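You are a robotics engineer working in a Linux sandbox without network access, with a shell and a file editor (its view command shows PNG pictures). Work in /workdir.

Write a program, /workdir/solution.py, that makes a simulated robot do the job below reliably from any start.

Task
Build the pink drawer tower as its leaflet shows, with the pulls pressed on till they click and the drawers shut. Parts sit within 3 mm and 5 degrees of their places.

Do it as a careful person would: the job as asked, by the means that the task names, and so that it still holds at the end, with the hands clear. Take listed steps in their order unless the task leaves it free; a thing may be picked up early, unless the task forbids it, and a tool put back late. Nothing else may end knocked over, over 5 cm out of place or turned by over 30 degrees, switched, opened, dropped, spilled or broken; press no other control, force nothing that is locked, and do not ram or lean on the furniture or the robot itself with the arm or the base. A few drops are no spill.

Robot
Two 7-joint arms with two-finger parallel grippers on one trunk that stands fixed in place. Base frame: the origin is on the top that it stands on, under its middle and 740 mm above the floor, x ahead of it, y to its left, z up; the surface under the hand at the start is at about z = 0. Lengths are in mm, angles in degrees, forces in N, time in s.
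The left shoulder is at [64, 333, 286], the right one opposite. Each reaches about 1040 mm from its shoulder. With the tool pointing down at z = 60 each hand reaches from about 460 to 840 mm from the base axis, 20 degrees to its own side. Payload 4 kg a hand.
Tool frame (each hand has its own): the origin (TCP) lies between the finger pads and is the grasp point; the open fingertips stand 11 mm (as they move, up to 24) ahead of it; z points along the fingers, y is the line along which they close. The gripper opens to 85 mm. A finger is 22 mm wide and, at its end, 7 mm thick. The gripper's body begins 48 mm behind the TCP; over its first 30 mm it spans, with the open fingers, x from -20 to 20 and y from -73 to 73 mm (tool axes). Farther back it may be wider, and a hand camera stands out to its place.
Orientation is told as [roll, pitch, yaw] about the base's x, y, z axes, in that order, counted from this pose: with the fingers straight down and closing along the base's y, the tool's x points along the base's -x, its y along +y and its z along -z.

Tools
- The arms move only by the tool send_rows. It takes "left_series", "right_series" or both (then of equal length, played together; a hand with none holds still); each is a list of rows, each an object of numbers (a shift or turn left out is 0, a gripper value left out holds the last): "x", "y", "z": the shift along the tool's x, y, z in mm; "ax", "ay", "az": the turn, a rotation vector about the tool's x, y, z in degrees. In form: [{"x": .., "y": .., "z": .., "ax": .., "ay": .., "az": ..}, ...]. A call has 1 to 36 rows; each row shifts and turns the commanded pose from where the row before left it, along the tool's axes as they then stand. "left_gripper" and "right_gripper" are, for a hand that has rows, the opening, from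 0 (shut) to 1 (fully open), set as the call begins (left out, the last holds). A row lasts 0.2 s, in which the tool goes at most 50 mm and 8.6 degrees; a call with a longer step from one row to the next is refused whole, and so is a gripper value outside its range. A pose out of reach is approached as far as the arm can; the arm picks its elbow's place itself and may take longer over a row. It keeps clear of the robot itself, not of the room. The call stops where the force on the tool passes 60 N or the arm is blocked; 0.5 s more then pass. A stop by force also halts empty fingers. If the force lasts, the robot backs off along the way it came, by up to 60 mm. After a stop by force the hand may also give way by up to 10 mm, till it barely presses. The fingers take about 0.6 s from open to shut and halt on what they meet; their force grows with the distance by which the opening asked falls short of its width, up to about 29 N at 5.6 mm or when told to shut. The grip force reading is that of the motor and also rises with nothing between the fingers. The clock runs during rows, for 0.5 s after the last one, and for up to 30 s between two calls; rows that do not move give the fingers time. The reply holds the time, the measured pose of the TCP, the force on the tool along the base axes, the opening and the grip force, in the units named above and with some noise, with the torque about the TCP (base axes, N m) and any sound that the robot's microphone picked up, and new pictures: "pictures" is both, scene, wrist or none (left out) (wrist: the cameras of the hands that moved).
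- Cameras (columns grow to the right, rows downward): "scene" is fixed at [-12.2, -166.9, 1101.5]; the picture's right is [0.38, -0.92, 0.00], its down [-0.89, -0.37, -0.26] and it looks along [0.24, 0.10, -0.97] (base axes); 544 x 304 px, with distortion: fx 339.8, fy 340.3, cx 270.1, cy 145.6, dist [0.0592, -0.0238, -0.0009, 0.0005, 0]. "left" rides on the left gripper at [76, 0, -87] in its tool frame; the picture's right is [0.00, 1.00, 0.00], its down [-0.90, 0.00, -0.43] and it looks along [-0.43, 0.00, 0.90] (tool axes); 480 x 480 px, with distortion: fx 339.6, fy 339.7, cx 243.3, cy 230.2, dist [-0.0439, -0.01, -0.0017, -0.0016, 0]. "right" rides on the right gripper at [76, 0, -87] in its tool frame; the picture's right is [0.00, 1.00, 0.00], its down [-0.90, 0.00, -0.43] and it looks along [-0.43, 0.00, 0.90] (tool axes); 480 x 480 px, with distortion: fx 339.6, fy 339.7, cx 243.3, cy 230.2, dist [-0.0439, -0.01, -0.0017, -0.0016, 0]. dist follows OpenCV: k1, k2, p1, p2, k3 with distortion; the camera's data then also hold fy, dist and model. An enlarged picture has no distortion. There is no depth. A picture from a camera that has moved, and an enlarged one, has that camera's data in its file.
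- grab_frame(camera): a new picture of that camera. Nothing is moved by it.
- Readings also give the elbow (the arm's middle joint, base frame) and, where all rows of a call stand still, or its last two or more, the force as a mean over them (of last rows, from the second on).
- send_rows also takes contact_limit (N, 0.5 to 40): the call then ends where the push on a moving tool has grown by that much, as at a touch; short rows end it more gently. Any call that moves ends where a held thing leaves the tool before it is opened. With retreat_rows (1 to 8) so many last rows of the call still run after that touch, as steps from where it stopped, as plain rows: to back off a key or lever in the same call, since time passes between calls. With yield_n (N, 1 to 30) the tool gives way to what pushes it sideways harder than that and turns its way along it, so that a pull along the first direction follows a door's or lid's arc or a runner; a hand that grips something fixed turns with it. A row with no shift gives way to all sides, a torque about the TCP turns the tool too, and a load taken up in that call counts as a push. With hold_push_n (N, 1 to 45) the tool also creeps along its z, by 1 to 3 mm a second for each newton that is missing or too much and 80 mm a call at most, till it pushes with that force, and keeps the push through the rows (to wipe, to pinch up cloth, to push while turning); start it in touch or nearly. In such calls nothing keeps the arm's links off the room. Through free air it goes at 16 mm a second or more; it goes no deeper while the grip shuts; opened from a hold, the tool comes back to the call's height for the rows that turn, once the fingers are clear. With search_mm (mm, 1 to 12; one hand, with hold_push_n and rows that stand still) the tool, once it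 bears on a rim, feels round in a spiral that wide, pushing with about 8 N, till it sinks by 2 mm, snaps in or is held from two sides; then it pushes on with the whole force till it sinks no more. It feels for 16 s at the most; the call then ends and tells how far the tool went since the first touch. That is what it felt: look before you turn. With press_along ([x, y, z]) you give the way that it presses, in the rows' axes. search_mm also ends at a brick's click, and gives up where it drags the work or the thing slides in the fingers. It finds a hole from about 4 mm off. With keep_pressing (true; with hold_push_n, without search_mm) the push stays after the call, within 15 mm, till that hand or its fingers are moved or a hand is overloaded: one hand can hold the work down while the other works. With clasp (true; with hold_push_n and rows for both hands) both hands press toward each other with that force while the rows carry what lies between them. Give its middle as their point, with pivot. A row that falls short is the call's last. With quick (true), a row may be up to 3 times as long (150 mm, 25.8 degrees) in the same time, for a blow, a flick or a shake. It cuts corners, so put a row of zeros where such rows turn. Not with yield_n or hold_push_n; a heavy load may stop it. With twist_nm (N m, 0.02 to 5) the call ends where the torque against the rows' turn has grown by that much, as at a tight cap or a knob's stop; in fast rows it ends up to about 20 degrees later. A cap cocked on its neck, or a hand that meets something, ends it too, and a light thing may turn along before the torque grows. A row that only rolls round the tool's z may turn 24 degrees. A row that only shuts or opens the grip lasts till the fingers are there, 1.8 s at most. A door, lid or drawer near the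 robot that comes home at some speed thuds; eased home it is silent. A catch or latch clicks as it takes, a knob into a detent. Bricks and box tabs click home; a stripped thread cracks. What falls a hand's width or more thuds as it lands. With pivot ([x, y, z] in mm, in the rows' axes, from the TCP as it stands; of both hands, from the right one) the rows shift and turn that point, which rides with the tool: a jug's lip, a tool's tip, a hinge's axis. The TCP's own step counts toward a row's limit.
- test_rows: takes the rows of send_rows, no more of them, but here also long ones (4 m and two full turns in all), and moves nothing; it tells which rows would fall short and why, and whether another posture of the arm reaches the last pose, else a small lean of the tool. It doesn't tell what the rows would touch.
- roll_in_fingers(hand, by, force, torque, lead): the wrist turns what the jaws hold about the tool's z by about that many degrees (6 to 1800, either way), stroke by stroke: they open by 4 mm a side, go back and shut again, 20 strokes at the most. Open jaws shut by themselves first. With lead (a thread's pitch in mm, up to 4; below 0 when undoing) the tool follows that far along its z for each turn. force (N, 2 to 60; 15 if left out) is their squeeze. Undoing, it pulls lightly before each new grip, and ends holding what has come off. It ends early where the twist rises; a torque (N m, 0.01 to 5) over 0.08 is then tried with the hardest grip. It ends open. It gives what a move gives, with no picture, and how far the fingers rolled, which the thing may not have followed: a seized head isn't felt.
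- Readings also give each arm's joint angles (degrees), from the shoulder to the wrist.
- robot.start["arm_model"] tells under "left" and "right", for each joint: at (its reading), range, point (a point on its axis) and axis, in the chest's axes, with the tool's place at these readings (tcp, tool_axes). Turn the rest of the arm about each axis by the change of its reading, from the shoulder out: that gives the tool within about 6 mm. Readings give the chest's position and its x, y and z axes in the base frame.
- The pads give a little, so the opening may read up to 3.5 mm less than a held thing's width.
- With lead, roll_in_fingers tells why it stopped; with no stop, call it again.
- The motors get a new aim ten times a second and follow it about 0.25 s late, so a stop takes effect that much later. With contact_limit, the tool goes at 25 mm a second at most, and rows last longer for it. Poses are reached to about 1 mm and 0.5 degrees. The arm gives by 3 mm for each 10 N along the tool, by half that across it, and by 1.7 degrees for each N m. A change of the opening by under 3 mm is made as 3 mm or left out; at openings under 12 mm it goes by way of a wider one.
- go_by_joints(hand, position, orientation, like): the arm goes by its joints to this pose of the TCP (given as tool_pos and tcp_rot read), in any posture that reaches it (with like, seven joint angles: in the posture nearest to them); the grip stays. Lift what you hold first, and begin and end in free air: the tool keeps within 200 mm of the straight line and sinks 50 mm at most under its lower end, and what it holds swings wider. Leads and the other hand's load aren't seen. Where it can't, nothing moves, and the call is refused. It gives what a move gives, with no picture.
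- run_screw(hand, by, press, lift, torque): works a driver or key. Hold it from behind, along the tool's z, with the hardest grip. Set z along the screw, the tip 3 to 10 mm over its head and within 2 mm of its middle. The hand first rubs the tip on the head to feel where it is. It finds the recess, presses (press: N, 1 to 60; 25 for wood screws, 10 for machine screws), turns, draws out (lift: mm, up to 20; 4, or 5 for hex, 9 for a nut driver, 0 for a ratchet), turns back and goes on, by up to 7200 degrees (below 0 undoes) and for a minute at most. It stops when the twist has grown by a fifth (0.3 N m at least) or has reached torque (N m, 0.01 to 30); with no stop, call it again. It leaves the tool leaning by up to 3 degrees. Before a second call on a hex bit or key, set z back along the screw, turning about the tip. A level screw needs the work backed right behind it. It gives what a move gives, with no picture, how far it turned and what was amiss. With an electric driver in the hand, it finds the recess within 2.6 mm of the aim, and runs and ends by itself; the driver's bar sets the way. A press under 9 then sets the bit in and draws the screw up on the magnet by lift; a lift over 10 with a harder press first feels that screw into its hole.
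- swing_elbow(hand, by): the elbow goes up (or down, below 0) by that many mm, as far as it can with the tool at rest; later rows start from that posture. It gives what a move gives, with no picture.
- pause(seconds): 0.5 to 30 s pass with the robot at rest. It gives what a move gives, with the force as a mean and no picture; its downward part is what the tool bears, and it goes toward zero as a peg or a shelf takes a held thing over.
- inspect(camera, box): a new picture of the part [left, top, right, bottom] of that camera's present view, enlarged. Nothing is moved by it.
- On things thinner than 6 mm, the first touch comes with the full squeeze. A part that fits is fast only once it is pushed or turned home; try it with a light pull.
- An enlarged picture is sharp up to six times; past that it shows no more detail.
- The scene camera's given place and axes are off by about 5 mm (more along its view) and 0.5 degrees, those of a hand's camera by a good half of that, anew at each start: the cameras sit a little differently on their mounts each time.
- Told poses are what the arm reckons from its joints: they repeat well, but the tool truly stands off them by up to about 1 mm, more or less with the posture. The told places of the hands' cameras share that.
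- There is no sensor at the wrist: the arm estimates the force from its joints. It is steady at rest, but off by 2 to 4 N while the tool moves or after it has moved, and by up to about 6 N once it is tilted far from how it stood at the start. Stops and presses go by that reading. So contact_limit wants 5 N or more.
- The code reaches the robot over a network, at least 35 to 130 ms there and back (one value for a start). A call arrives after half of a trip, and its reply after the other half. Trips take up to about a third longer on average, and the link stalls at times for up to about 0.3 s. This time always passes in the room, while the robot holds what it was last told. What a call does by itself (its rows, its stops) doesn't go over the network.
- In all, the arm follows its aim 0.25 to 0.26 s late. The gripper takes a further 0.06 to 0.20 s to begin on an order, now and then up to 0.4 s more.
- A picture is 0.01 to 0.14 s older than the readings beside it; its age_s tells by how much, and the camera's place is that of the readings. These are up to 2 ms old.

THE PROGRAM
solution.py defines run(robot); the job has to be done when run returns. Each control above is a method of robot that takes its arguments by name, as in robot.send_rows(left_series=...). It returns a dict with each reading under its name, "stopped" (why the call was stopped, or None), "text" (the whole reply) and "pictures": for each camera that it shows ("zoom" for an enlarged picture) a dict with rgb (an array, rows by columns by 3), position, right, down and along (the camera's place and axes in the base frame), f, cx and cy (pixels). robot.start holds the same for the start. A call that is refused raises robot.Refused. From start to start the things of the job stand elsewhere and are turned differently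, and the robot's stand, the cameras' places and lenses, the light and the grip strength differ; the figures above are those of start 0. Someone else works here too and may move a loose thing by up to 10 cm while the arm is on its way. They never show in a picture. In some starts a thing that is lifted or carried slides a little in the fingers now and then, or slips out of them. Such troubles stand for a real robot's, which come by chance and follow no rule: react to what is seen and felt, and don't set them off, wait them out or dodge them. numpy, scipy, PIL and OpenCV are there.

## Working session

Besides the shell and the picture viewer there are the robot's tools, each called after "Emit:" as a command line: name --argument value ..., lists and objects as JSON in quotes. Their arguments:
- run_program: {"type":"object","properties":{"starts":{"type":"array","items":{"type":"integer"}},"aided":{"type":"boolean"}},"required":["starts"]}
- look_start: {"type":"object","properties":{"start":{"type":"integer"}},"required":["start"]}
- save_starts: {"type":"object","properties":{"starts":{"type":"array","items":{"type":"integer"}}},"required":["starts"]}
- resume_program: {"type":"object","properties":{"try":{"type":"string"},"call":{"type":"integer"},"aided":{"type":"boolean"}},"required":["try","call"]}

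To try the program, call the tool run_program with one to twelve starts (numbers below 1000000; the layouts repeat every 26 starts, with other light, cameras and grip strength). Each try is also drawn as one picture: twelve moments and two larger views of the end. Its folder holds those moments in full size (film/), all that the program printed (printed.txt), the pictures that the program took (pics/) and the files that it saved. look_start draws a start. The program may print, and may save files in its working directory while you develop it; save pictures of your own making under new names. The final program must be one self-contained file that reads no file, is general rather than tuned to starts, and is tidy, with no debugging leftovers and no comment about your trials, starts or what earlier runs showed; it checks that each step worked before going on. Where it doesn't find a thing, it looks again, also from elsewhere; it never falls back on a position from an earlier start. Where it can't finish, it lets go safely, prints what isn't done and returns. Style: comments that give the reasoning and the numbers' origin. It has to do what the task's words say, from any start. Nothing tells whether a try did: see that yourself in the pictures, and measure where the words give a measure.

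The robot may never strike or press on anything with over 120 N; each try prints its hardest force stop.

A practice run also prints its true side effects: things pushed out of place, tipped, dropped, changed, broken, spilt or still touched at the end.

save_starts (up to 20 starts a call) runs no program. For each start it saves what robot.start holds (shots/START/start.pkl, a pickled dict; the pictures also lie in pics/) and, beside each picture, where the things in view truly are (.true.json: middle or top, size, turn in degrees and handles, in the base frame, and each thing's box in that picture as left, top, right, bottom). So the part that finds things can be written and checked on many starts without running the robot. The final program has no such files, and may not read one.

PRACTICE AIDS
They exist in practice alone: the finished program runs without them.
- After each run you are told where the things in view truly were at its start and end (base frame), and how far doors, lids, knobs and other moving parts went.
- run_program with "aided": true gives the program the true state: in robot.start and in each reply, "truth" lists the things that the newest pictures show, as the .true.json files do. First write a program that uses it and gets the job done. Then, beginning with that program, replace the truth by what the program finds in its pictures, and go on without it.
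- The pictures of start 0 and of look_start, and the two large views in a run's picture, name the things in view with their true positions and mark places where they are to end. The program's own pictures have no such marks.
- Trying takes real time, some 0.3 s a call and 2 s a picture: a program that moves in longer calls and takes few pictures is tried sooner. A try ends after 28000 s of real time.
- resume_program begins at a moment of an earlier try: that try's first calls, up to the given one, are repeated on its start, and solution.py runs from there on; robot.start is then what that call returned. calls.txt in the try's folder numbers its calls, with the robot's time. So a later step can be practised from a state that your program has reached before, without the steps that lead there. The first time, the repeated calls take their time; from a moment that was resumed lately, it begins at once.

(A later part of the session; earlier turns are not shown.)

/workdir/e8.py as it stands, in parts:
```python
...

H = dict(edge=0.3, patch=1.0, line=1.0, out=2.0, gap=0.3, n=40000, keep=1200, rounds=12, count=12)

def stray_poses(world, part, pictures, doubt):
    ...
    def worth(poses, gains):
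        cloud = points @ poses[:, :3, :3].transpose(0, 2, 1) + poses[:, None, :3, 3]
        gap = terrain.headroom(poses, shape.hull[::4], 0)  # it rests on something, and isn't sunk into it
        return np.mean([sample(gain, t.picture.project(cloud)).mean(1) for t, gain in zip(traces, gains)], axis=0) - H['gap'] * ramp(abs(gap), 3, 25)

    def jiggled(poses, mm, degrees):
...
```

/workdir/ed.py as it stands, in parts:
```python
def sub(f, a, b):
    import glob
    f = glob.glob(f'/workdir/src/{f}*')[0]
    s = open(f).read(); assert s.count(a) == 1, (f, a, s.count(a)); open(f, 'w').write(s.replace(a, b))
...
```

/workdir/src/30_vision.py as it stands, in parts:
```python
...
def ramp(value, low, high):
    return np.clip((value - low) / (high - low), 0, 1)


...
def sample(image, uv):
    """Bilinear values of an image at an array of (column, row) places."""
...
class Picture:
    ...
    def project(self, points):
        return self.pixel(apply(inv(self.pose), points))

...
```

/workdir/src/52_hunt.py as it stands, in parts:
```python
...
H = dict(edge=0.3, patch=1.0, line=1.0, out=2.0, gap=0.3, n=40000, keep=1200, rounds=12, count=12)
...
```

```bash
cd /workdir && cat src/60_travel.py src/65_survey.py; cat build.sh dev.py; cat sm
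```

```text
# ------------------------------------------------------------------ getting about


class Pilot:
    """Moves the arms through free air."""

    def __init__(self, world):
        self.world, self.rig, self.parked = world, world.rig, set()

    def unfold(self):
        """Draws each hand up and back along its own arm, where the way must be free, and sets its elbow upright."""
        for arm in self.rig.arms:
            bearing, radius, z = arm.chain.polar(arm.aim)
            arm.slide(25 * Z)
            arm.line(arm.chain.at_polar(arm.aim, bearing, min(radius, 330), 400))
        for arm in self.rig.arms:
            goal = arm.aim @ turn(Z, -arm.chain.handed * arm.chain.solve([arm.aim])[0][0, 6])
            self.take_posture(arm, goal, arm.chain.solve([goal])[0][0])
            self.parked.add(arm)

    def take_posture(self, arm, pose, q):
        angles = Rotation.from_matrix((pose @ DOWN)[:3, :3]).as_euler('xyz', degrees=True)
        with contextlib.suppress(self.rig.robot.Refused):
            self.rig.call('go_by_joints', hand=arm.name, position=pose[:3, 3].tolist(), orientation=angles.tolist(), like=q.tolist())
        arm.aim = arm.pose

    def route(self, arm, goal, terrain):
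        """The lowest way to the goal that keeps well over everything: up, round the shoulder and down, if need be with the hand upright.
        A long way also keeps 70 mm over the table, for someone may have moved a part into it."""
        chain, start, points = arm.chain, arm.aim, arm.points
        snug = min(2, *terrain.headroom([start, goal], points, 4)) - 1

        def clear(poses, margin, air):
            q, room = self.world.reach(arm, poses)
            return room.min() > min(1, room[0] - 1) and np.all(abs(np.diff(q[:, 6])) < 60) and terrain.headroom(poses, points, margin).min() >= air

        straight = [start] + between(start, goal, 12, 5)
        if norm(rotvec(inv(start) @ goal)) < 25 and len(straight) < 16 and clear(straight, 8, arm.air - 7):
            return between(start, goal, 25, 7)
        polars = chain.polar(start), chain.polar(goal)
        upright = [flat(*pose[:3, 3], yaw_of(pose @ DOWN)) @ DOWN for pose in (start, goal)]
        for margin, ends, (rise, draw) in itertools.product((24, 12, 4), ((start, goal), upright), self.DETOURS):
            least = [pose[2, 3] + max(0, 70 - apply(pose, points)[:, 2].min()) for pose in ends]
            a, b = (chain.at_polar(pose, bearing, radius + np.clip(380 - radius, -draw, draw), max(z, min(least) + rise))
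                    for pose, (bearing, radius, _), z in zip(ends, polars, least))
            if terrain.headroom([a, b], points, margin).min() < arm.air or self.world.reach(arm, [a, b])[1].min() < 1:
                continue
            across = chain.swing(a, b, arm.joints[6])
            # Slanting legs begin with a lift, to come out from between the neighbours.
            up, down = (between(p, shift(z=min(40, (top - p)[2, 3])) @ p, 25, 7) for p, top in ((start, a), (goal, b)))
            up, down = up + between(up[-1], a, 25, 7), down + between(down[-1], b, 25, 7)
            if clear([a] + across, margin, arm.air) and clear([start] + up, 4, snug) and clear([goal] + down, 4, snug):
                return up + across + down[::-1] + [goal]
        return None

    DETOURS = sorted(itertools.product((0, 30, 70, 120, 180, 250, 330, 420), (0, 70, 160, 300)), key=lambda d: d[0] + 0.6 * d[1])

    @staticmethod
    def gap(spines, others):
        """The air between two arms."""
        return spatial.cKDTree(others.reshape(-1, 3)).query(spines.reshape(-1, 3))[0].min() - 110

    def make_way(self, arm, poses):
        """Parks the other arm high, near its own shoulder and as far as may be from these poses of `arm`."""
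        other = self.rig.other(arm)
        spines = arm.chain.spine(arm.chain.solve(poses)[0])
        air = self.gap(spines, other.chain.spine(other.joints))
        if other in self.parked and air > 50:
            return
        terrain, side = self.world.terrain(), np.sign(other.chain.shoulder[1])
        spots = np.array([other.chain.at_polar(tool_at(side * bearing + 180 + roll, 0), side * bearing, radius, 420)
                          for bearing in range(-50, 110, 10) for radius in (290, 380) for roll in (-90, 0, 90)])
        q, room = self.world.reach(other, spots)
        worth = np.array([min(self.gap(spines, spine), 220) for spine in other.chain.spine(q)]) - 0.1 * abs(q - other.joints).max(1)
        fit = (room > 10) & (terrain.headroom(spots, other.points, 24) > 30)
        for k in [k for k in np.argsort(-worth) if fit[k] and worth[k] > -10][:12]:
            path = self.route(other, spots[k], terrain)
            if path and self.gap(other.chain.spine(other.chain.solve(path)[0]), arm.chain.spine(arm.joints)) > 0:
                self.follow(other, path)
                self.parked.add(other)
                return
        if air < 10:
            raise NoWay('the other arm has nowhere to go')

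    def safe_run(self, arm, postures, poses):
        """For each posture: through how many of the poses the elbow stays high and off the walls, and the joints off their ends."""
        q = arm.chain.track(postures, poses).reshape(-1, 7)
        least = min(14, self.world.elbow_room(arm, arm.joints)[0] - 2)
        sideways = abs(np.sin(np.radians(q[:, 1])) * np.sin(np.radians(q[:, 2])))
        safe = (self.world.elbow_room(arm, q) > least) & (arm.chain.slack(q) > 1) & (sideways < 0.3)
        return np.cumprod(safe.reshape(-1, len(poses)), axis=1).sum(1)

    def follow(self, arm, path, beyond=()):
        """Goes along a path, and on the way sets the elbow anew before it drifts too far.
        The last posture also serves for the poses `beyond`."""
        poses, fresh = path + list(beyond), False
        while poses:
            run = self.safe_run(arm, arm.joints, poses)[0]
            if run < min(len(poses), 6) and not fresh:
                postures = arm.chain.postures(arm.aim)
                postures = postures[self.world.elbow_room(arm, postures) > 14]
                runs, fresh = self.safe_run(arm, postures, poses) if len(postures) else [0], True
                if max(runs) > run:
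                    self.take_posture(arm, arm.aim, postures[np.argmax(runs)])
                continue
            ahead = len(poses) - len(beyond)
            if ahead == 0 and (run == len(poses) or fresh):
                break
            if run == 0:
                raise NoWay(f'the {arm.name} elbow has no room')
            leg = poses[:min(ahead, run if run == len(poses) else max(1, run - 2))]
            stopped = arm.send(leg) or not arm.arrived and arm.send([arm.aim] * 4)
            if stopped:
                raise Setback(f'the {arm.name} arm was stopped: {stopped}')
            if not arm.arrived:
                arm.aim = arm.pose
                raise NoWay(f'the {arm.name} arm fell short')
            poses, fresh = poses[len(leg):], False

    def go(self, arm, goal, then=None):
        """Takes the arm to a pose in free air, from which it may go straight on to the pose `then`."""
        path = self.route(arm, goal, self.world.terrain())
        if path is None:
            raise NoWay(f'no way for the {arm.name} arm')
        beyond = [] if then is None else between(goal, then, norm((then - goal)[:3, 3]) / 2.5 + 1, 180)
        self.make_way(arm, [arm.aim] + path + beyond)
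        self.parked.discard(arm)
        self.follow(arm, path, beyond)

    def above(self, arm, pose, least=25.0):
        """The pose raised till the hand and its load are in free air."""
        terrain = self.world.terrain(pose[:3, 3], 360, 2.0)
        rises = [max(least, arm.air + 1 - terrain.headroom(pose, arm.points, margin)[0]) for margin in (12, 6, 2)]
        return shift(z=next((r for r in rises if r < 140), 70)) @ pose

    def view(self, arms, target, distance, turned=None, unlike=(), slant=0.0):
        """Takes a hand camera to where it sees the target clear of the fingers, from about `distance` and `slant` degrees
        off the vertical. The hand is turned as `turned` if that can be, and otherwise than the poses `unlike`."""
        terrain, choices = self.world.terrain(), []
        for arm in arms:
            tools = [tool_at(heading, pitch) for heading in range(0, 360, 20) for pitch in (-20, -8, 2, 14, 32, 50)]
            bonus = [0] * len(tools) + [3] * (turned is not None)
            tools = np.array(tools + [turned] * (turned is not None))
            sight = tools[:, :3, :3] @ arm.camera[:3, :3] @ unit([0, -0.2, 1])
            cost = 2.5 * (np.arccos(np.clip(-sight[:, 2], -1, 1)) - np.radians(slant)) ** 2 + (lean_of(tools) / 60) ** 2 - bonus
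            for pose in unlike:
                cost += np.maximum(tools[:, :3, 0] @ pose[:3, 0] + 0.4, 0) ** 2
            for stretch in (1, 1.25, 1.55, 0.85):
                poses = tools.copy()
                poses[:, :3, 3] = target - stretch * distance * sight - tools[:, :3, :3] @ arm.camera[:3, 3]
                q, room = self.world.reach(arm, poses)
                total = cost + 3 * abs(np.log(stretch)) + abs(q - arm.joints).max(1) / 500 + np.maximum(1 - room / 25, 0)
                total += 0.4 * (terrain.headroom(poses, arm.points, 24) < 20) + 0.3 * (arm in self.parked)
                fit = (room > 6) & (sight[:, 2] < -0.7) & (terrain.headroom(poses, arm.points, 12) > arm.air)
                choices += [(c, arm, pose) for c, pose in zip(total[fit], poses[fit])]
        for _, arm, pose in sorted(choices, key=lambda c: c[0])[:8]:
            with contextlib.suppress(NoWay):
                self.go(arm, pose)
                return arm
        return None


# ------------------------------------------------------------------ the first look round


def look_at(arm, points):
    """A picture of these points, enlarged if they fill only part of the view."""
    view = arm.foresee(arm.pose)
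    uv = view.project(points)
    least = max(40, 40 * view.f[0] / norm(points.mean(0) - view.pose[:3, 3]))  # over 6 pixels to the mm, bevels blur the edges
    middle, half = (uv.min(0) + uv.max(0)) / 2, max(np.ptp(uv, axis=0).max() / 2 + 10, least)
    if half > 170:
        return arm.snap()
    middle = np.clip(middle, half, arm.sample.size - half - 1)
    return arm.snap(np.r_[middle - half, middle + half])


def around(part, margin=12.0):
    return apply(part.pose, corners((part.shape.bounds + np.outer([-1, 1], [margin, margin, 0]))[None])[0])


class Scout:
    """Finds the parts and keeps track of them."""

    PITCH, HEIGHT = 170.0, 420.0  # pictures from this height and this far apart show each spot steeply about three times

    def __init__(self, pilot):
        self.pilot, self.world, self.rig = pilot, pilot.world, pilot.rig
        self.nodes = np.array([(x, y, 0) for x in 140 + self.PITCH * np.arange(4) for y in self.PITCH * np.arange(-5, 6)])

    def tour(self, nodes):
        """Pictures of these spots, each arm taking those on its side."""
        pictures = []
        for arm in sorted(self.rig.arms, key=lambda a: a in self.pilot.parked):
            mine = [n for n in nodes if (n[1] > 0) == (arm.chain.shoulder[1] > 0)]
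            while mine:
                node = mine.pop(int(np.argmin([norm(n - arm.aim[:3, 3]) for n in mine])))
                if self.world.relief.near_table(node):
                    looker = self.pilot.view([arm], node, self.HEIGHT) or self.pilot.view([self.rig.other(arm)], node, self.HEIGHT)
                    if looker:
                        pictures.append(looker.snap())
                        self.world.relief.carve(pictures[-1], self.world.parts)
        return pictures

    def missing(self):
        return [kind for kind in KIT if sum(p.kind == kind for p in self.world.parts) < KIT[kind]]

    def survey(self):
        """Looks round the hands' first places, then round each part found, and farther out while any is missing."""
        world, start = self.world, self.rig.robot.start
        hints, reach, todo = np.array([arm.pose[:3, 3] * [1, 1, 0] for arm in self.rig.arms]), 260, self.nodes
        overviews = [Picture(start['pictures']['scene'])]
        self.pilot.unfold()
        overviews.append(Picture(self.rig.robot.grab_frame(camera='scene')['pictures']['scene']))
        pictures = [arm.snap() for arm in self.rig.arms]
        for picture in overviews + pictures:
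            world.relief.carve(picture, [], 2)
        calibrated = False
        while reach < 700:
            near = norm(todo[:, None] - hints).min(1) < reach
            fresh, todo = self.tour(todo[near]), todo[~near]
            pictures += fresh
            if fresh and not calibrated:
                calibrated = self.calibrate_both(pictures)
            if fresh and calibrated:
                # A part that was first seen at the edge of a picture is measured again from the better views.
                world.parts = [p for p in world.parts if confirm(p, pictures, 6.0) and p.match > 0.5]
                world.parts += search(self.missing(), pictures, world.parts)
                log('found', collections.Counter(p.kind for p in world.parts))  # dev
            if not fresh and not self.missing():
                break
            hints = np.array([p.middle * [1, 1, 0] for p in world.parts] or hints)
            reach = 150 if fresh else reach + self.PITCH
        for part in world.parts:
            part.pose = fit_resting(part, best_views(pictures, part, 3), world.solids([part])).pose
        world.relief = Relief(self.rig)
        for picture in overviews:
            world.relief.carve(picture, [], 5)
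        self.add_holders(pictures)
        for picture in pictures:
            world.relief.carve(picture, [p for p in world.parts if p.kind != 'rack'])
        for part in world.parts:
            world.relief.clear_under(part)
        log_world(world)  # dev

    def add_holders(self, pictures):
        """Notes the wooden rack under each wall that stands in one, and the board round the dividers."""
        world = self.world
        walls, dividers = ([p for p in world.loose if p.kind == kind and np.allclose(p.pose[2], RESTS[kind][0][2], atol=0.7)]
                           for kind in ('wall', 'divider'))
        racks = [Part('rack', flat(*p.pose[:2, 3], 0, yaw_of(p.pose))) for p in walls]
        world.parts += [rack for rack in racks if not any(norm(rack.middle - p.middle) < 4 for p in world.parts if p.kind == 'rack')]
        boards = [p.solid for p in world.parts if p.kind == 'board']
        if any(all(box_distance(apply(inv(pose), d.pose[None, :3, 3]), boxes) > 0 for pose, boxes in boards) for d in dividers):
            world.parts.append(find_board(dividers, pictures))

    def calibrate_both(self, pictures):
        """Calibrates the hands' cameras on the plates that the pictures show; till then two views may differ by 12 mm."""
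        plates = search(['base', 'shelf', 'top'], pictures, [], doubt=14.0)
        if not (plates and all(self.calibrate(arm, plates) for arm in self.rig.arms)):
            return False
        for picture in pictures:
            picture.mount = picture.arm.mount
        return True

    def calibrate(self, arm, plates):
        """Finds how the camera really sits on the hand, from views of one plate with the hand turned four ways."""
        for plate in sorted(plates, key=lambda p: abs(arm.chain.polar(p.pose)[1] - 430) + abs(p.pose[0, 3] - 320))[:3]:
            pictures, poses = [], []
            while len(poses) < 4 and self.pilot.view([arm], plate.middle, 230, unlike=poses):
                poses.append(arm.pose)
                pictures.append(look_at(arm, around(plate, 15)))
            trials = [[fit_resting(p, [picture], reach=12, play=(6, 0.5), count=2) for picture in pictures] for p in turnings(plate)[::2]]
            fits = [f for f in max(trials, key=lambda t: sum(map(merit, t))) if f.match > 0.45]
            log('calibrate', arm.name, plate.kind, [round(sum(map(merit, t))) for t in trials], [round(float(f.match), 2) for f in fits])  # dev
            if len(fits) >= 3:
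                mount, plate.pose = fit_mount(fits)
                for picture in pictures:
                    picture.mount = mount
                proof = fit_resting(plate, pictures, reach=3, play=(0.3, 0.1))
                log('  mount', np.round(six_of(mount), 2), 'plate', np.round(six_of(plate.pose), 2), round(proof.match, 2))  # dev
                if proof.match > 0.5:
                    arm.mount = mount
                    return True
        return False
#!/bin/bash
# ./build.sh [stop_at [run_dir checkpoint]]   |   ./build.sh final
cd /workdir
if [ "$1" = final ]; then cat src/[0-8]*.py | grep -v '# dev$' > solution.py; exit; fi
cat src/*.py > solution.py
python3 - "$@" <<'P' >> solution.py
import sys, pickle, zlib, base64, glob
a = sys.argv[1:]
print(f'\nSTOP_AT = {a[0] if a else 99}'); import os; print('DROPS =', os.environ.get('DROPS', '{}'))
if len(a) > 1:
    d = glob.glob(f'runs/{a[1]}*')[0]
    start = pickle.loads(zlib.decompress(open(d + '/start.z', 'rb').read())); state = pickle.load(open(f'{d}/ck{int(a[2]):02d}.pkl', 'rb'))
    print(f'STATE = "{base64.b64encode(zlib.compress(pickle.dumps((start, state)))).decode()}"')
    print('resume', d, 'call', state['n'], file=sys.stderr)
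else:
    print('STATE = None')
P
python3 -c "import solution"
import json, glob, cv2, numpy as np, os
import solution as S
def load(path, mount=np.eye(4)):
    d = json.load(open(path[:-4] + '.json')); d['rgb'] = cv2.imread(path)[:, :, ::-1].copy()
    return S.Picture(d, mount)
def overlay(pic, members, pose, others=(), k=2, img=None):
    im = cv2.resize(pic.rgb[:, :, ::-1], None, fx=k, fy=k, interpolation=cv2.INTER_CUBIC) if img is None else img
    o = S.Outline(members, pose, pic, others)
    if len(o.uv):
        off, tr, _ = S.pull_of_edges(o, 1.0)
        for uv, t in zip(o.uv, tr):
            cv2.circle(im, tuple(np.round(((uv + .5) * k - .5)*8).astype(int)), 8, (0, 255, 0) if t > 0.35 else (255, 80, 0), -1, cv2.LINE_AA, 3)
    return im
def one(kind): return [(S.SHAPES[kind], np.eye(4))]
def state(run, k):
    import pickle, zlib
    d = glob.glob(f'runs/{run}*')[0]; st = pickle.load(open(f'{d}/ck{k:02d}.pkl', 'rb'))
    class R: pass
    r = R(); r.start = pickle.loads(zlib.decompress(open(d + '/start.z', 'rb').read())); r.Refused = KeyError
    job = S.Job(r); w = job.world
    w.parts = [S.Part(*p) for p in st['parts']]; w.tower = [w.parts[i] for i in st['tower']]; w.relief.heights = st['heights']
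    for a, (m, aim, _) in zip(job.rig.arms, st['arms']): a.mount, a.aim, a.told_camera = m, aim, r.start['told'][a.name]
    S.restore_seats(job, st)
    return job
def shot(job, run, name, side=1, opening=20):
    arm = job.rig.arms[side]; p = load(glob.glob(f'runs/{run}*/pics/{name}*.png')[0], arm.mount)
    p.blinds = [(p.told @ S.inv(arm.told_camera), S.finger_boxes(opening))]; return p
np.set_printoptions(suppress=True, linewidth=200, precision=2)
class Rec: pass
def fits(run, names=None):
    """The Fit inputs that a run logged."""
    import pickle
    d = glob.glob(f'runs/{run}*')[0]
    metas = [(f[:-5] + '.png', json.load(open(f))) for f in sorted(glob.glob(d + '/pics/*.json')) if 'true' not in f]
    key = np.array([m['position'] + m['along'] + [m['f']] for _, m in metas])
    out, fh = [], open(d + '/fits.pkl', 'rb')
    while True:
        try: n, name, members, prior, pics, spread, others, axes, spans, pose = pickle.load(fh)
        except EOFError: break
        if names and not name.startswith(names): continue
        r = Rec(); r.n, r.name, r.kinds, r.prior, r.spread, r.others, r.axes, r.spans, r.pose, r.run = n, name, members, prior, spread, others, axes, spans, pose, run
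        r.pics = []
        for told, f, mount, blinds, arm in pics:
            k = np.argmin(abs(key - np.r_[told[:3, 3], told[:3, 2], f[0]]) @ [1, 1, 1, 100, 100, 100, 1])
            r.pics.append((metas[k][0], mount, blinds)); r.arm = arm
        out.append(r)
    return out
def pictures(r):
    out = []
    for f, mount, blinds in r.pics:
        p = load(f, mount); p.blinds = []
        for pose, boxes in blinds:
            if len(boxes) == 13 and hasattr(S, 'finger_blinds'): boxes = S.finger_blinds(2 * boxes[6, 0, 1])
            p.blinds.append((pose, boxes))
        out.append(p)
    return out
def members(r): return [(S.SHAPES[k], T) for k, T in r.kinds]
def draw(fit, k=1.5):
    ims = []
    for o, targets, w in fit.pairs:
        im = cv2.resize(o.picture.rgb[:, :, ::-1], None, fx=k, fy=k, interpolation=cv2.INTER_CUBIC)
        for uv, t in zip(o.uv, w / o.firmness):
            cv2.circle(im, tuple(np.round(((uv + .5) * k - .5) * 8).astype(int)), 7, (0, 255, 0) if t > 0.3 else (255, 80, 0), -1, cv2.LINE_AA, 3)
        ims.append(im)
    return ims
def set_arm(job, side, pos, rot, q, w):
    a = job.rig.arms[side]; job.rig.reply = dict(job.rig.reply)
    job.rig.reply.update({f'{a.name}_tool_pos': pos, f'{a.name}_tcp_rot': rot, f'{a.name}_joint angles': q, f'{a.name}_gripper_width': w}); a.aim = a.pose
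    return a
#!/bin/bash
# sm run [from [to]] : one line per step
f=$(ls -d /workdir/runs/$1* | head -1)/log.txt
python3 - "$f" "${2:-0}" "${3:-99}" <<'P'
import sys, re
k = 0; out = ['']; a, b = int(sys.argv[2]), int(sys.argv[3])
def nums(s): return [float(x) for x in re.findall(r'-?\d+\.?\d*', s.replace('np.float64', ''))]
for line in open(sys.argv[1]):
    t = line[line.find(']') + 1:].strip()
    if t.startswith('=== checkpoint'):
        k = int(t.split()[2]); out.append(f'{k}:' if a <= k <= b else ''); continue
    if not a <= k <= b: continue
    w = t.split()
    if t.startswith('PLAN'): s = f"{w[1]} {'L' if 'left' in w else 'R'} w{w[w.index('width')+1]} c{w[w.index('cost')+1]}" + (' STOP' if 'STOP' in w else '')
    elif t.startswith('fit f'): s = f"{w[2].split('_')[0][:2]}{w[4][1:]}" + (f'({w[1]})' if float(w[4]) < 0.4 else '')
    elif t.startswith('lowered'): s = 'v%.0f' % nums(t)[2]
    elif t.startswith('slid'): v = nums(t); s = ('SLID' + str([round(x) for x in v[:6]])).replace(' ', '') if max(map(abs, v[:6])) > 2.5 else ''
    elif t.startswith('tower moved'): v = nums(t); s = ('TM' + str([round(v[i], 1) for i in (0, 1, 2, 5)])).replace(' ', '') if max(map(abs, v)) > 1.5 else ''
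    elif t.startswith('CHECK'): v = nums(t); s = ('CK' + str([round(x, 1) for x in v])).replace(' ', '') if max(map(abs, v)) > 1.8 else 'ok'
    elif t.startswith('SETBACK'): s = '<' + t[8:60] + '>'
    elif t.startswith('TEXT'): s = '"' + t[5:70] + '"'
    elif t.startswith(('pressed', 'refound', 'drawer 0', 'drawer 1', 'drawer 2', 'found', 'NOTE')): s = re.sub(r' +', ' ', t)[:100]
    elif t.startswith('.') and 'STOP' in t and 'changed by as much' not in t: s = '!' + t[t.find('STOP') + 5:][:70] + '!'
    elif not line.startswith('[') and 'Error' in line: s = line.strip()
    else: s = ''
    if s: out[-1] += ' ' + s
for o in out:
    if o: print(o[:int(__import__('os').environ.get('W', 420))])
P
```

```bash
cd /workdir && cat src/20_shapes.py | sed -n 1,233p
```

```text
# ------------------------------------------------------------------ the kit
# Each part has its origin under its middle, x across the tower and y towards its back.
# The sizes were measured on enlarged pictures of the parts.

PEG_X, PEG_Y = 45.0, 50.0
D = dict(base_t=9.0, plate_r=4.0, peg_r=3.0, base_peg=7.0, stop_w=35.8, stop_y=53.0, shelf_t=8.0, win_x=24.5, win_y0=-36.5, win_y1=32.5,
         hole_r=3.3, wall_h=34.0, tray_x=32.7, tray_y0=-44.0, tray_y1=-12.0, well_y=22.0, well_r=22.1, top_floor=5.0,
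         dr_x=38.0, dr_y=54.0, dr_r=3.6, dr_t=2.8, lug_x=9.0, lug_y=-65.0, lug_z0=0.0, lug_z1=14.0, lug_hole=-60.0, lug_r=2.6,
         bevel=0.5, dr_bevel=0.85, wall_bevel=0.5,
         pull_x=13.0, pull_back=5.5, pull_front=-15.5, pull_h=10.5, pull_r=8.1, stem_r=2.5, stem=8.5, pull_bevel=0.75,
         cup_r=21.0, cup_h=48.0, cup_t=2.5)


def circle(x, y, r, n=24):
    a = np.arange(n) * 2 * np.pi / n
    return np.c_[x + r * np.cos(a), y + r * np.sin(a)]


def oblong(x0, x1, y0, y1, radii=(0, 0, 0, 0)):
    """Counter-clockwise outline from the corner (x1, y1) on, each corner with its own radius."""
    out = []
    for k, ((sx, sy), r) in enumerate(zip(((1, 1), (-1, 1), (-1, -1), (1, -1)), np.broadcast_to(radii, 4))):
        a = np.radians(90 * k + np.linspace(0, 90, 7 if r else 1))
        out.append(np.c_[(x1 if sx > 0 else x0) - sx * r + r * np.cos(a), (y1 if sy > 0 else y0) - sy * r + r * np.sin(a)])
    return np.vstack(out)


class Shape:
    """A part as points on its edges, which are looked for in pictures, and as boxes,
    which hide edges and which the gripper has to clear."""

    def __init__(self, colour, spacing=2.5):
        self.colour, self.spacing = colour, spacing
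        self.boxes = np.zeros((0, 2, 3))
        self.edges = np.zeros((0, 15))  # point, tangent, the two faces' normals, bevel, smooth, length

    def bounds(self):
        return np.array([self.boxes[:, 0].min(0), self.boxes[:, 1].max(0)])

    def hull(self):
        """The outermost points in 150 directions; their mean is the point that shows in the middle of every outline."""
        directions = unit(np.random.default_rng(0).normal(size=(75, 3)))
        return self.edges[(self.edges[:, :3] @ np.r_[directions, -directions].T).argmax(0), :3]

    @property
    def middle(self):
        return self.bounds.mean(0)

    @property
    def radius(self):
        return norm(self.bounds[1] - self.bounds[0]) / 2

    def box(self, x0, x1, y0, y1, z0, z1):
        self.boxes = np.r_[self.boxes, [np.sort([[x0, y0, z0], [x1, y1, z1]], axis=0)]]

    def edge(self, a, b, n1, n2, bevel=0.0, smooth=False):
        a, b = np.asarray(a, float), np.asarray(b, float)
        n = max(1, int(round(norm(b - a) / self.spacing)))
        points = a + (np.arange(n)[:, None] + 0.5) / n * (b - a)
        rest = np.r_[unit(b - a), unit(n1), unit(n2), bevel, smooth, norm(b - a) / n]
        self.edges = np.r_[self.edges, np.c_[points, np.tile(rest, (n, 1))]]

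    @staticmethod
    def _sides(outline, hollow):
        ends = np.roll(outline, -1, axis=0)
        normals = unit(np.c_[ends[:, 1] - outline[:, 1], outline[:, 0] - ends[:, 0], np.zeros(len(ends))])
        return ends, -normals if hollow else normals

    def rim(self, outline, z, bevel=0.0, hollow=False, slopes=(90, 0)):
        """A level edge between two faces whose normals rise by `slopes` degrees."""
        ends, normals = self._sides(outline, hollow)
        for a, b, n in zip(outline, ends, normals):
            n1, n2 = (n * np.cos(s) + Z * np.sin(s) for s in np.radians(slopes))
            self.edge((*a, z), (*b, z), n1, n2, bevel)

    def flanks(self, outline, z0, z1, bevel=0.0):
        """Upright edges; those of a round flank show only as its outline."""
        _, normals = self._sides(outline, False)
        for a, n1, n2 in zip(outline, np.roll(normals, 1, axis=0), normals):
            smooth = n1 @ n2 > 0.7
            self.edge((*a, z0), (*a, z1), n1, n2, 0.0 if smooth else bevel, smooth)

    def prism(self, outline, z0, z1, bevel=0.0, foot=True):
        self.rim(outline, z1, bevel)
        self.flanks(outline, z0, z1, bevel)
        if foot:
            self.rim(outline, z0, bevel, slopes=(-90, 0))

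    def slab(self, x0, x1, y0, y1, z0, z1, r):
        """Boxes that fill an oblong with round corners."""
        self.box(x0 + r, x1 - r, y0, y1, z0, z1)
        self.box(x0, x1, y0 + r, y1 - r, z0, z1)

    def peg(self, x, y, z0, z1):
        r = D['peg_r']
        self.rim(circle(x, y, r - 1, 10), z1, slopes=(90, 45))
        self.rim(circle(x, y, r, 12), z1 - 1.5, slopes=(45, 0))
        self.flanks(circle(x, y, r, 24), z0, z1 - 1.5)
        self.box(x - 0.8 * r, x + 0.8 * r, y - 0.8 * r, y + 0.8 * r, z0, z1 - 0.5)

    def hole(self, x, y, z, r):
        self.rim(circle(x, y, r, 14), z - 1, hollow=True, slopes=(45, 0))
        self.rim(circle(x, y, r + 1, 14), z, hollow=True, slopes=(90, 45))

    def stop(self, z):
        w, y = D['stop_w'], D['stop_y']
        self.prism(oblong(-w, w, y, 56), z, z + 9, 0.3, foot=False)
        self.box(-w, w, y, 56, z, z + 9)


CORNERS = [(sx * PEG_X, sy * PEG_Y) for sx in (-1, 1) for sy in (-1, 1)]


def make_base():
    s, t = Shape('pink'), D['base_t']
    s.prism(oblong(-51, 51, -56, 56, D['plate_r']), 0, t, D['bevel'])
    s.slab(-51, 51, -56, 56, 0, t, 3)
    s.stop(t)
    for x, y in CORNERS:
        s.peg(x, y, t, t + D['base_peg'])
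    return s


def make_shelf():
    s, t, wx, y0, y1 = Shape('pink'), D['shelf_t'], D['win_x'], D['win_y0'], D['win_y1']
    s.prism(oblong(-51, 51, -56, 56, D['plate_r']), 0, t, D['bevel'])
    s.rim(oblong(-wx, wx, y0, y1), t, hollow=True)
    s.rim(oblong(-wx, wx, y0, y1), 0, hollow=True, slopes=(-90, 0))
    for k in (-1, 1):
        s.box(k * wx, k * 51, -53, 53, 0, t)
    s.box(-48, 48, -56, y0, 0, t)
    s.box(-48, 48, y1, 56, 0, t)
    s.stop(t)
    for x, y in CORNERS:
        s.hole(x, y, t, D['hole_r'])
    return s


def make_top():
    s = Shape('pink')
    tx, y0, y1 = D['tray_x'], D['tray_y0'], D['tray_y1']
    s.prism(oblong(-51, 51, -56, 56, D['plate_r']), 0, 16, D['bevel'])
    s.rim(oblong(-tx, tx, y0, y1), 16, hollow=True)
    s.rim(circle(0, D['well_y'], D['well_r'], 48), 16, hollow=True)
    s.slab(-51, 51, -56, 56, 0, D['top_floor'], 3)
    s.box(-48, 48, -56, y0, 0, 16)
    s.box(-48, 48, y1, D['well_y'] - D['well_r'], 0, 16)
    s.box(-48, 48, D['well_y'] + D['well_r'], 56, 0, 16)
    for k in (-1, 1):
        s.box(k * tx, k * 51, -53, 53, 0, 16)
        s.box(k * D['well_r'], k * tx, y1, 53, 0, 16)
    for x, y in CORNERS:
        s.hole(x, y, 16, D['hole_r'])
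    return s


def make_wall():
    s, h = Shape('pink'), D['wall_h']
    s.prism(oblong(-6, 6, -56, 56), 0, h, D['wall_bevel'])
    s.box(-6, 6, -56, 56, 0, h)
    for k in (-1, 1):
        s.peg(0, k * PEG_Y, h, 49)
        s.edge((-6, k * 44, h), (6, k * 44, h), Z, Z + 0.1 * Y)
    return s


def make_drawer():
    s = Shape('white')
    x, y, t = D['dr_x'], D['dr_y'], D['dr_t']
    s.prism(oblong(-x, x, -y, y, D['dr_r']), 0, 30, D['dr_bevel'])
    s.rim(oblong(t - x, x - t, t - y, y - t, D['dr_r'] - t), 30, 0.3, hollow=True)
    s.slab(-x, x, -y, y, 0, 4, 2)
    for k in (-1, 1):
        s.box(k * x, k * (x - t), 2 - y, y - 2, 0, 30)
        s.box(2 - x, x - 2, k * y, k * (y - t), 0, 30)
    s.prism(oblong(-D['lug_x'], D['lug_x'], D['lug_y'], 1 - y), D['lug_z0'], D['lug_z1'], 0.5)
    s.box(-D['lug_x'], D['lug_x'], D['lug_y'], -y, D['lug_z0'], D['lug_z1'])
    s.hole(0, D['lug_hole'], D['lug_z1'], D['lug_r'])
    return s


def make_divider():
    s = Shape('yellow')
    s.prism(oblong(-34.5, 34.5, -1.3, 1.3), 0.7, 25, 0.2)
    s.box(-34.5, 34.5, -1.3, 1.3, 0, 25)
    return s


def make_pull():
    """The origin is where the stem leaves the underside."""
    s, x, r = Shape('teal', 1.0), D['pull_x'], D['pull_r']
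    s.prism(oblong(-x, x, D['pull_front'], D['pull_back'], (0, 0, r, r)), 0, D['pull_h'], D['pull_bevel'])
    s.box(-x, x, D['pull_front'] + r / 2, D['pull_back'], 0, D['pull_h'])
    s.box(r / 2 - x, x - r / 2, D['pull_front'] + 0.6, D['pull_back'], 0, D['pull_h'])
    s.flanks(circle(0, 0, D['stem_r']), 0.7 - D['stem'], 0)
    s.rim(circle(0, 0, D['stem_r'], 12), 0.5 - D['stem'], 0.5, slopes=(-90, 0))
    s.box(-1.7, 1.7, -1.7, 1.7, -D['stem'], 0)
    return s


def make_cup():
    s, r, h = Shape('teal'), D['cup_r'], D['cup_h']
    s.prism(circle(0, 0, r, 48), 0, h, 0.5)
    s.rim(circle(0, 0, r - D['cup_t'], 48), h, 0.5, hollow=True)
    for a in np.radians((20, 45, 70)):
        s.box(-r * np.cos(a), r * np.cos(a), -r * np.sin(a), r * np.sin(a), 0, h - 1)
    return s


def make_board():
    """The dividers' wooden board; the origin lies under the middle one of its three slots."""
    s = Shape('board')
    s.prism(oblong(-40, 100, -66, 66, 4), 0, 12, 0.5)
    s.box(-40, 100, -66, 66, 0, 12)
    return s


def make_rack():
    """The stretch of the wooden peg board on which one wall stands."""
    s = Shape('board')
    s.prism(oblong(-25, 25, -63, 63), 0, 8)
    s.box(-25, 25, -63, 63, 0, 8)
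    for k in (-1, 1):
        s.peg(0, k * PEG_Y, 8, 15.5)
    return s


SHAPES = dict(board=make_board(), rack=make_rack(), base=make_base(), wall=make_wall(), drawer=make_drawer(), pull=make_pull(),
              divider=make_divider(), shelf=make_shelf(), top=make_top(), cup=make_cup())
```

```bash
cd /workdir && ./build.sh && time python3 t27.py
```

```text
0 026_start60 wall (np.float64(0.61), 178, array([299.24,   7.25,  31.82]), array([-0.06, -0.15,  0.99])) 5.7
1 026_start60 drawer (np.float64(0.33), 38, array([ 311.99, -167.98,   58.12]), array([-0.16,  0.88, -0.44])) 8.1
2 026_start60 pull (np.float64(0.66), 62, array([ 343.75, -318.47,    5.45]), array([ 0.1 , -0.99,  0.08])) 3.8
3 026_start60 divider (np.float64(0.63), 45, array([ 387.52, -195.67,   31.67]), array([-0.74, -0.15,  0.66])) 3.2
4 026_start60 shelf (np.float64(0.6), 428, array([387.58,  36.95,  17.97]), array([0.09, 0.06, 0.99])) 9.9
5 026_start67 wall (np.float64(0.69), 220, array([315.14, 106.46,  32.99]), array([ 0.01, -0.  ,  1.  ])) 4.7
6 026_start67 drawer (np.float64(0.4), 87, array([253.81, -66.04,  65.16]), array([-0.06, -0.91, -0.4 ])) 5.3
7 026_start67 pull (np.float64(0.56), 53, array([ 373.36, -236.73,    9.35]), array([0.22, 0.88, 0.42])) 3.9
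8 026_start67 divider (np.float64(0.72), 136, array([ 519.59, -180.75,    0.93]), array([ 0.02,  1.  , -0.05])) 3.3
9 026_start67 shelf (np.float64(0.59), 401, array([380.58,  98.04,  38.37]), array([ 0.56, -0.01,  0.83])) 7.5
10 026_start70 wall (np.float64(0.49), 118, array([275.29, 324.62,  23.99]), array([-0.16,  0.02, -0.99])) 5.0
11 026_start70 pull (np.float64(0.52), 39, array([405.22,  75.61,   9.43]), array([ 0.88, -0.23,  0.41])) 4.5
12 026_start70 divider (np.float64(0.73), 130, array([393.97, 163.84,   1.78]), array([ 0.  ,  1.  , -0.04])) 3.2
13 026_start70 shelf (np.float64(0.58), 372, array([428.56, 284.85,  36.87]), array([-0.02, -0.26,  0.97])) 8.3
14 026_start62 wall (np.float64(0.64), 206, array([286.9 ,  59.62,  34.1 ]), array([0.  , 0.01, 1.  ])) 4.4
15 026_start62 drawer (np.float64(0.51), 160, array([ 238.97, -133.43,   39.98]), array([-0.98,  0.01,  0.18])) 6.1
16 026_start62 pull (np.float64(0.6), 60, array([ 435.52, -129.41,    7.9 ]), array([-0.08,  0.85,  0.52])) 4.3
17 026_start62 divider (np.float64(0.65), 89, array([ 432.6 , -190.14,   15.17]), array([-0.39,  0.92,  0.03])) 3.0
18 026_start62 shelf (np.float64(0.59), 387, array([350.4 ,  39.3 ,  33.08]), array([ 0.14, -0.36,  0.92])) 7.0
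real	1m42.848s
user	1m45.463s
sys	0m0.932s
```

View /workdir/tmp/m.png

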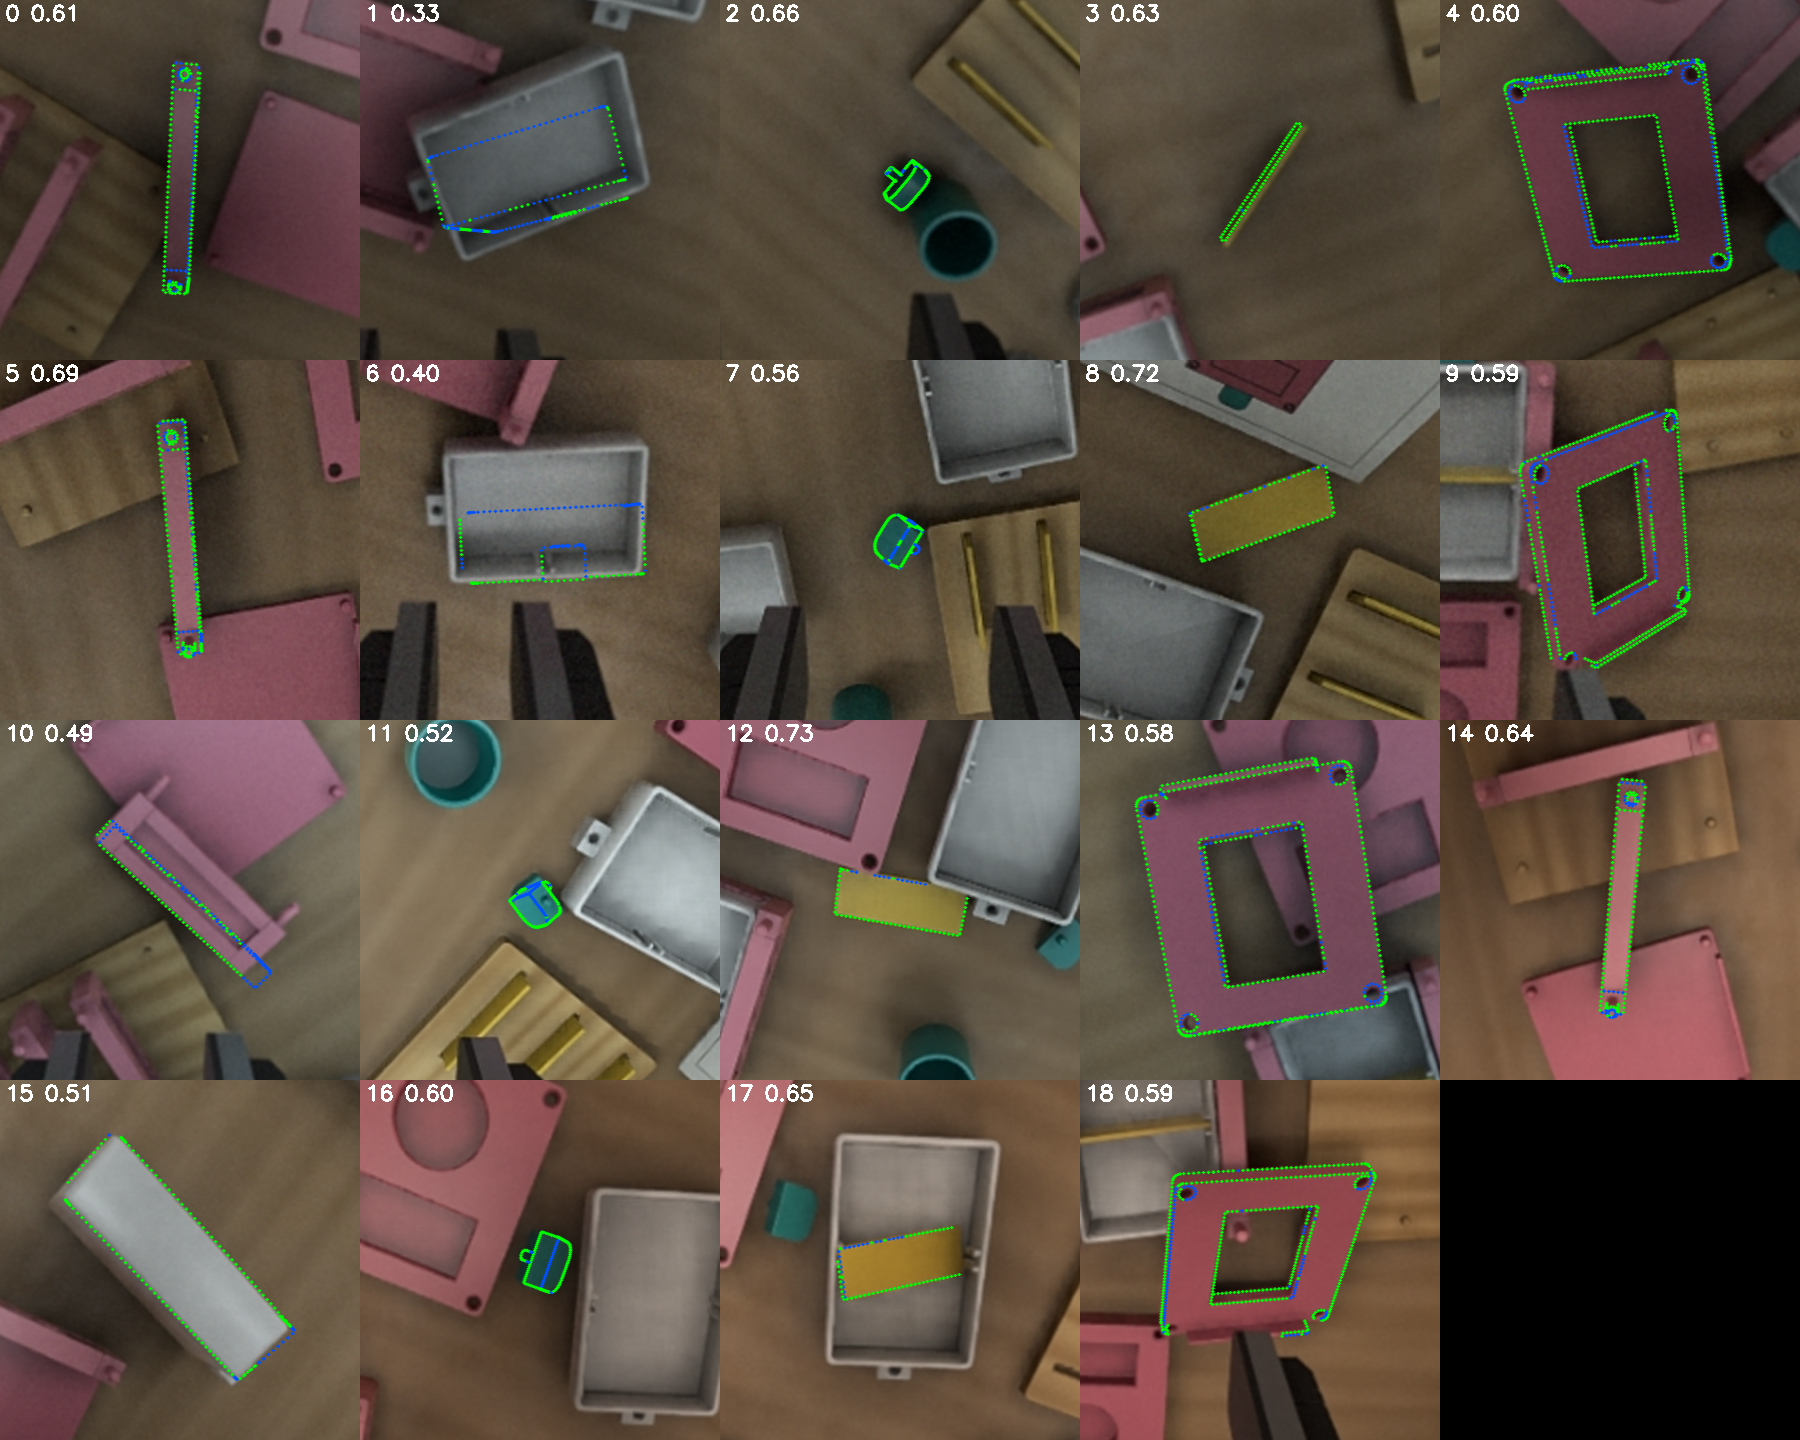

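```bash
cd /workdir && cat ed.py && python3 - <<'P'
from ed import *
sub('52', """        return np.mean([sample(gain, t.picture.project(cloud)).mean(1) for t, gain in zip(traces, gains)], axis=0) - H['gap'] * ramp(abs(gap), 3, 25)
""", """        total = -H['gap'] * ramp(abs(gap), 3, 25)
        for trace, gain in zip(traces, gains):
            uv = trace.picture.project(cloud)
            spread = (uv - uv.mean(1, keepdims=True)) / trace.scale / radius
            size = np.linalg.det(spread.transpose(0, 2, 1) @ spread / len(points)).clip(0) ** 0.25  # the more of a patch it fills, the better
            total = total + (sample(gain, uv).mean(1) + H['size'] * size) / len(traces)
        return total
""")
sub('52', "gap=0.3,", "gap=0.3, size=0.8,")
P
./build.sh && time python3 t27.py 1 3 6 10 15 18 0 7 11 17
```

```text
def sub(f, a, b):
    import glob
    f = glob.glob(f'/workdir/src/{f}*')[0]
    s = open(f).read(); assert s.count(a) == 1, (f, a, s.count(a)); open(f, 'w').write(s.replace(a, b))
def cut(f, a, b, new):
    """Replaces from the start of a up to the start of b."""
    import glob
    f = glob.glob(f'/workdir/src/{f}*')[0]
    s = open(f).read(); assert s.count(a) == 1, (f, a, s.count(a)); i = s.index(a); j = s.index(b, i + 1) if b else len(s)
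    open(f, 'w').write(s[:i] + new + s[j:])
0 026_start60 wall (np.float64(0.61), 178, array([299.24,   7.25,  31.82]), array([-0.06, -0.15,  0.99])) 6.6
1 026_start60 drawer (np.float64(0.54), 254, array([ 312.66, -160.31,   25.97]), array([-0.1 , -0.12,  0.99])) 8.3
3 026_start60 divider (np.float64(0.56), 45, array([ 386.81, -196.4 ,   34.4 ]), array([-0.71, -0.05,  0.7 ])) 5.2
6 026_start67 drawer (np.float64(0.74), 393, array([253.19, -66.98,  17.64]), array([-0.04, -0.  , -1.  ])) 8.5
7 026_start67 pull (np.float64(0.55), 52, array([ 374.21, -235.68,    9.63]), array([0.08, 0.9 , 0.43])) 5.0
10 026_start70 wall (np.float64(0.66), 228, array([277.09, 308.1 ,  18.09]), array([-1.  , -0.03,  0.01])) 4.7
11 026_start70 pull (np.float64(0.75), 83, array([404.32,  72.61,   7.99]), array([-0.09,  0.03, -1.  ])) 4.1
15 026_start62 drawer (np.float64(0.51), 162, array([ 239.  , -133.41,   39.98]), array([-0.98,  0.01,  0.18])) 6.3
17 026_start62 divider (np.float64(0.66), 92, array([ 432.79, -190.48,   14.94]), array([-0.39,  0.92,  0.03])) 3.4
18 026_start62 shelf (np.float64(0.59), 384, array([350.4 ,  39.3 ,  33.08]), array([ 0.14, -0.36,  0.92])) 7.9
real	1m1.406s
user	1m2.467s
sys	0m0.815s
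```

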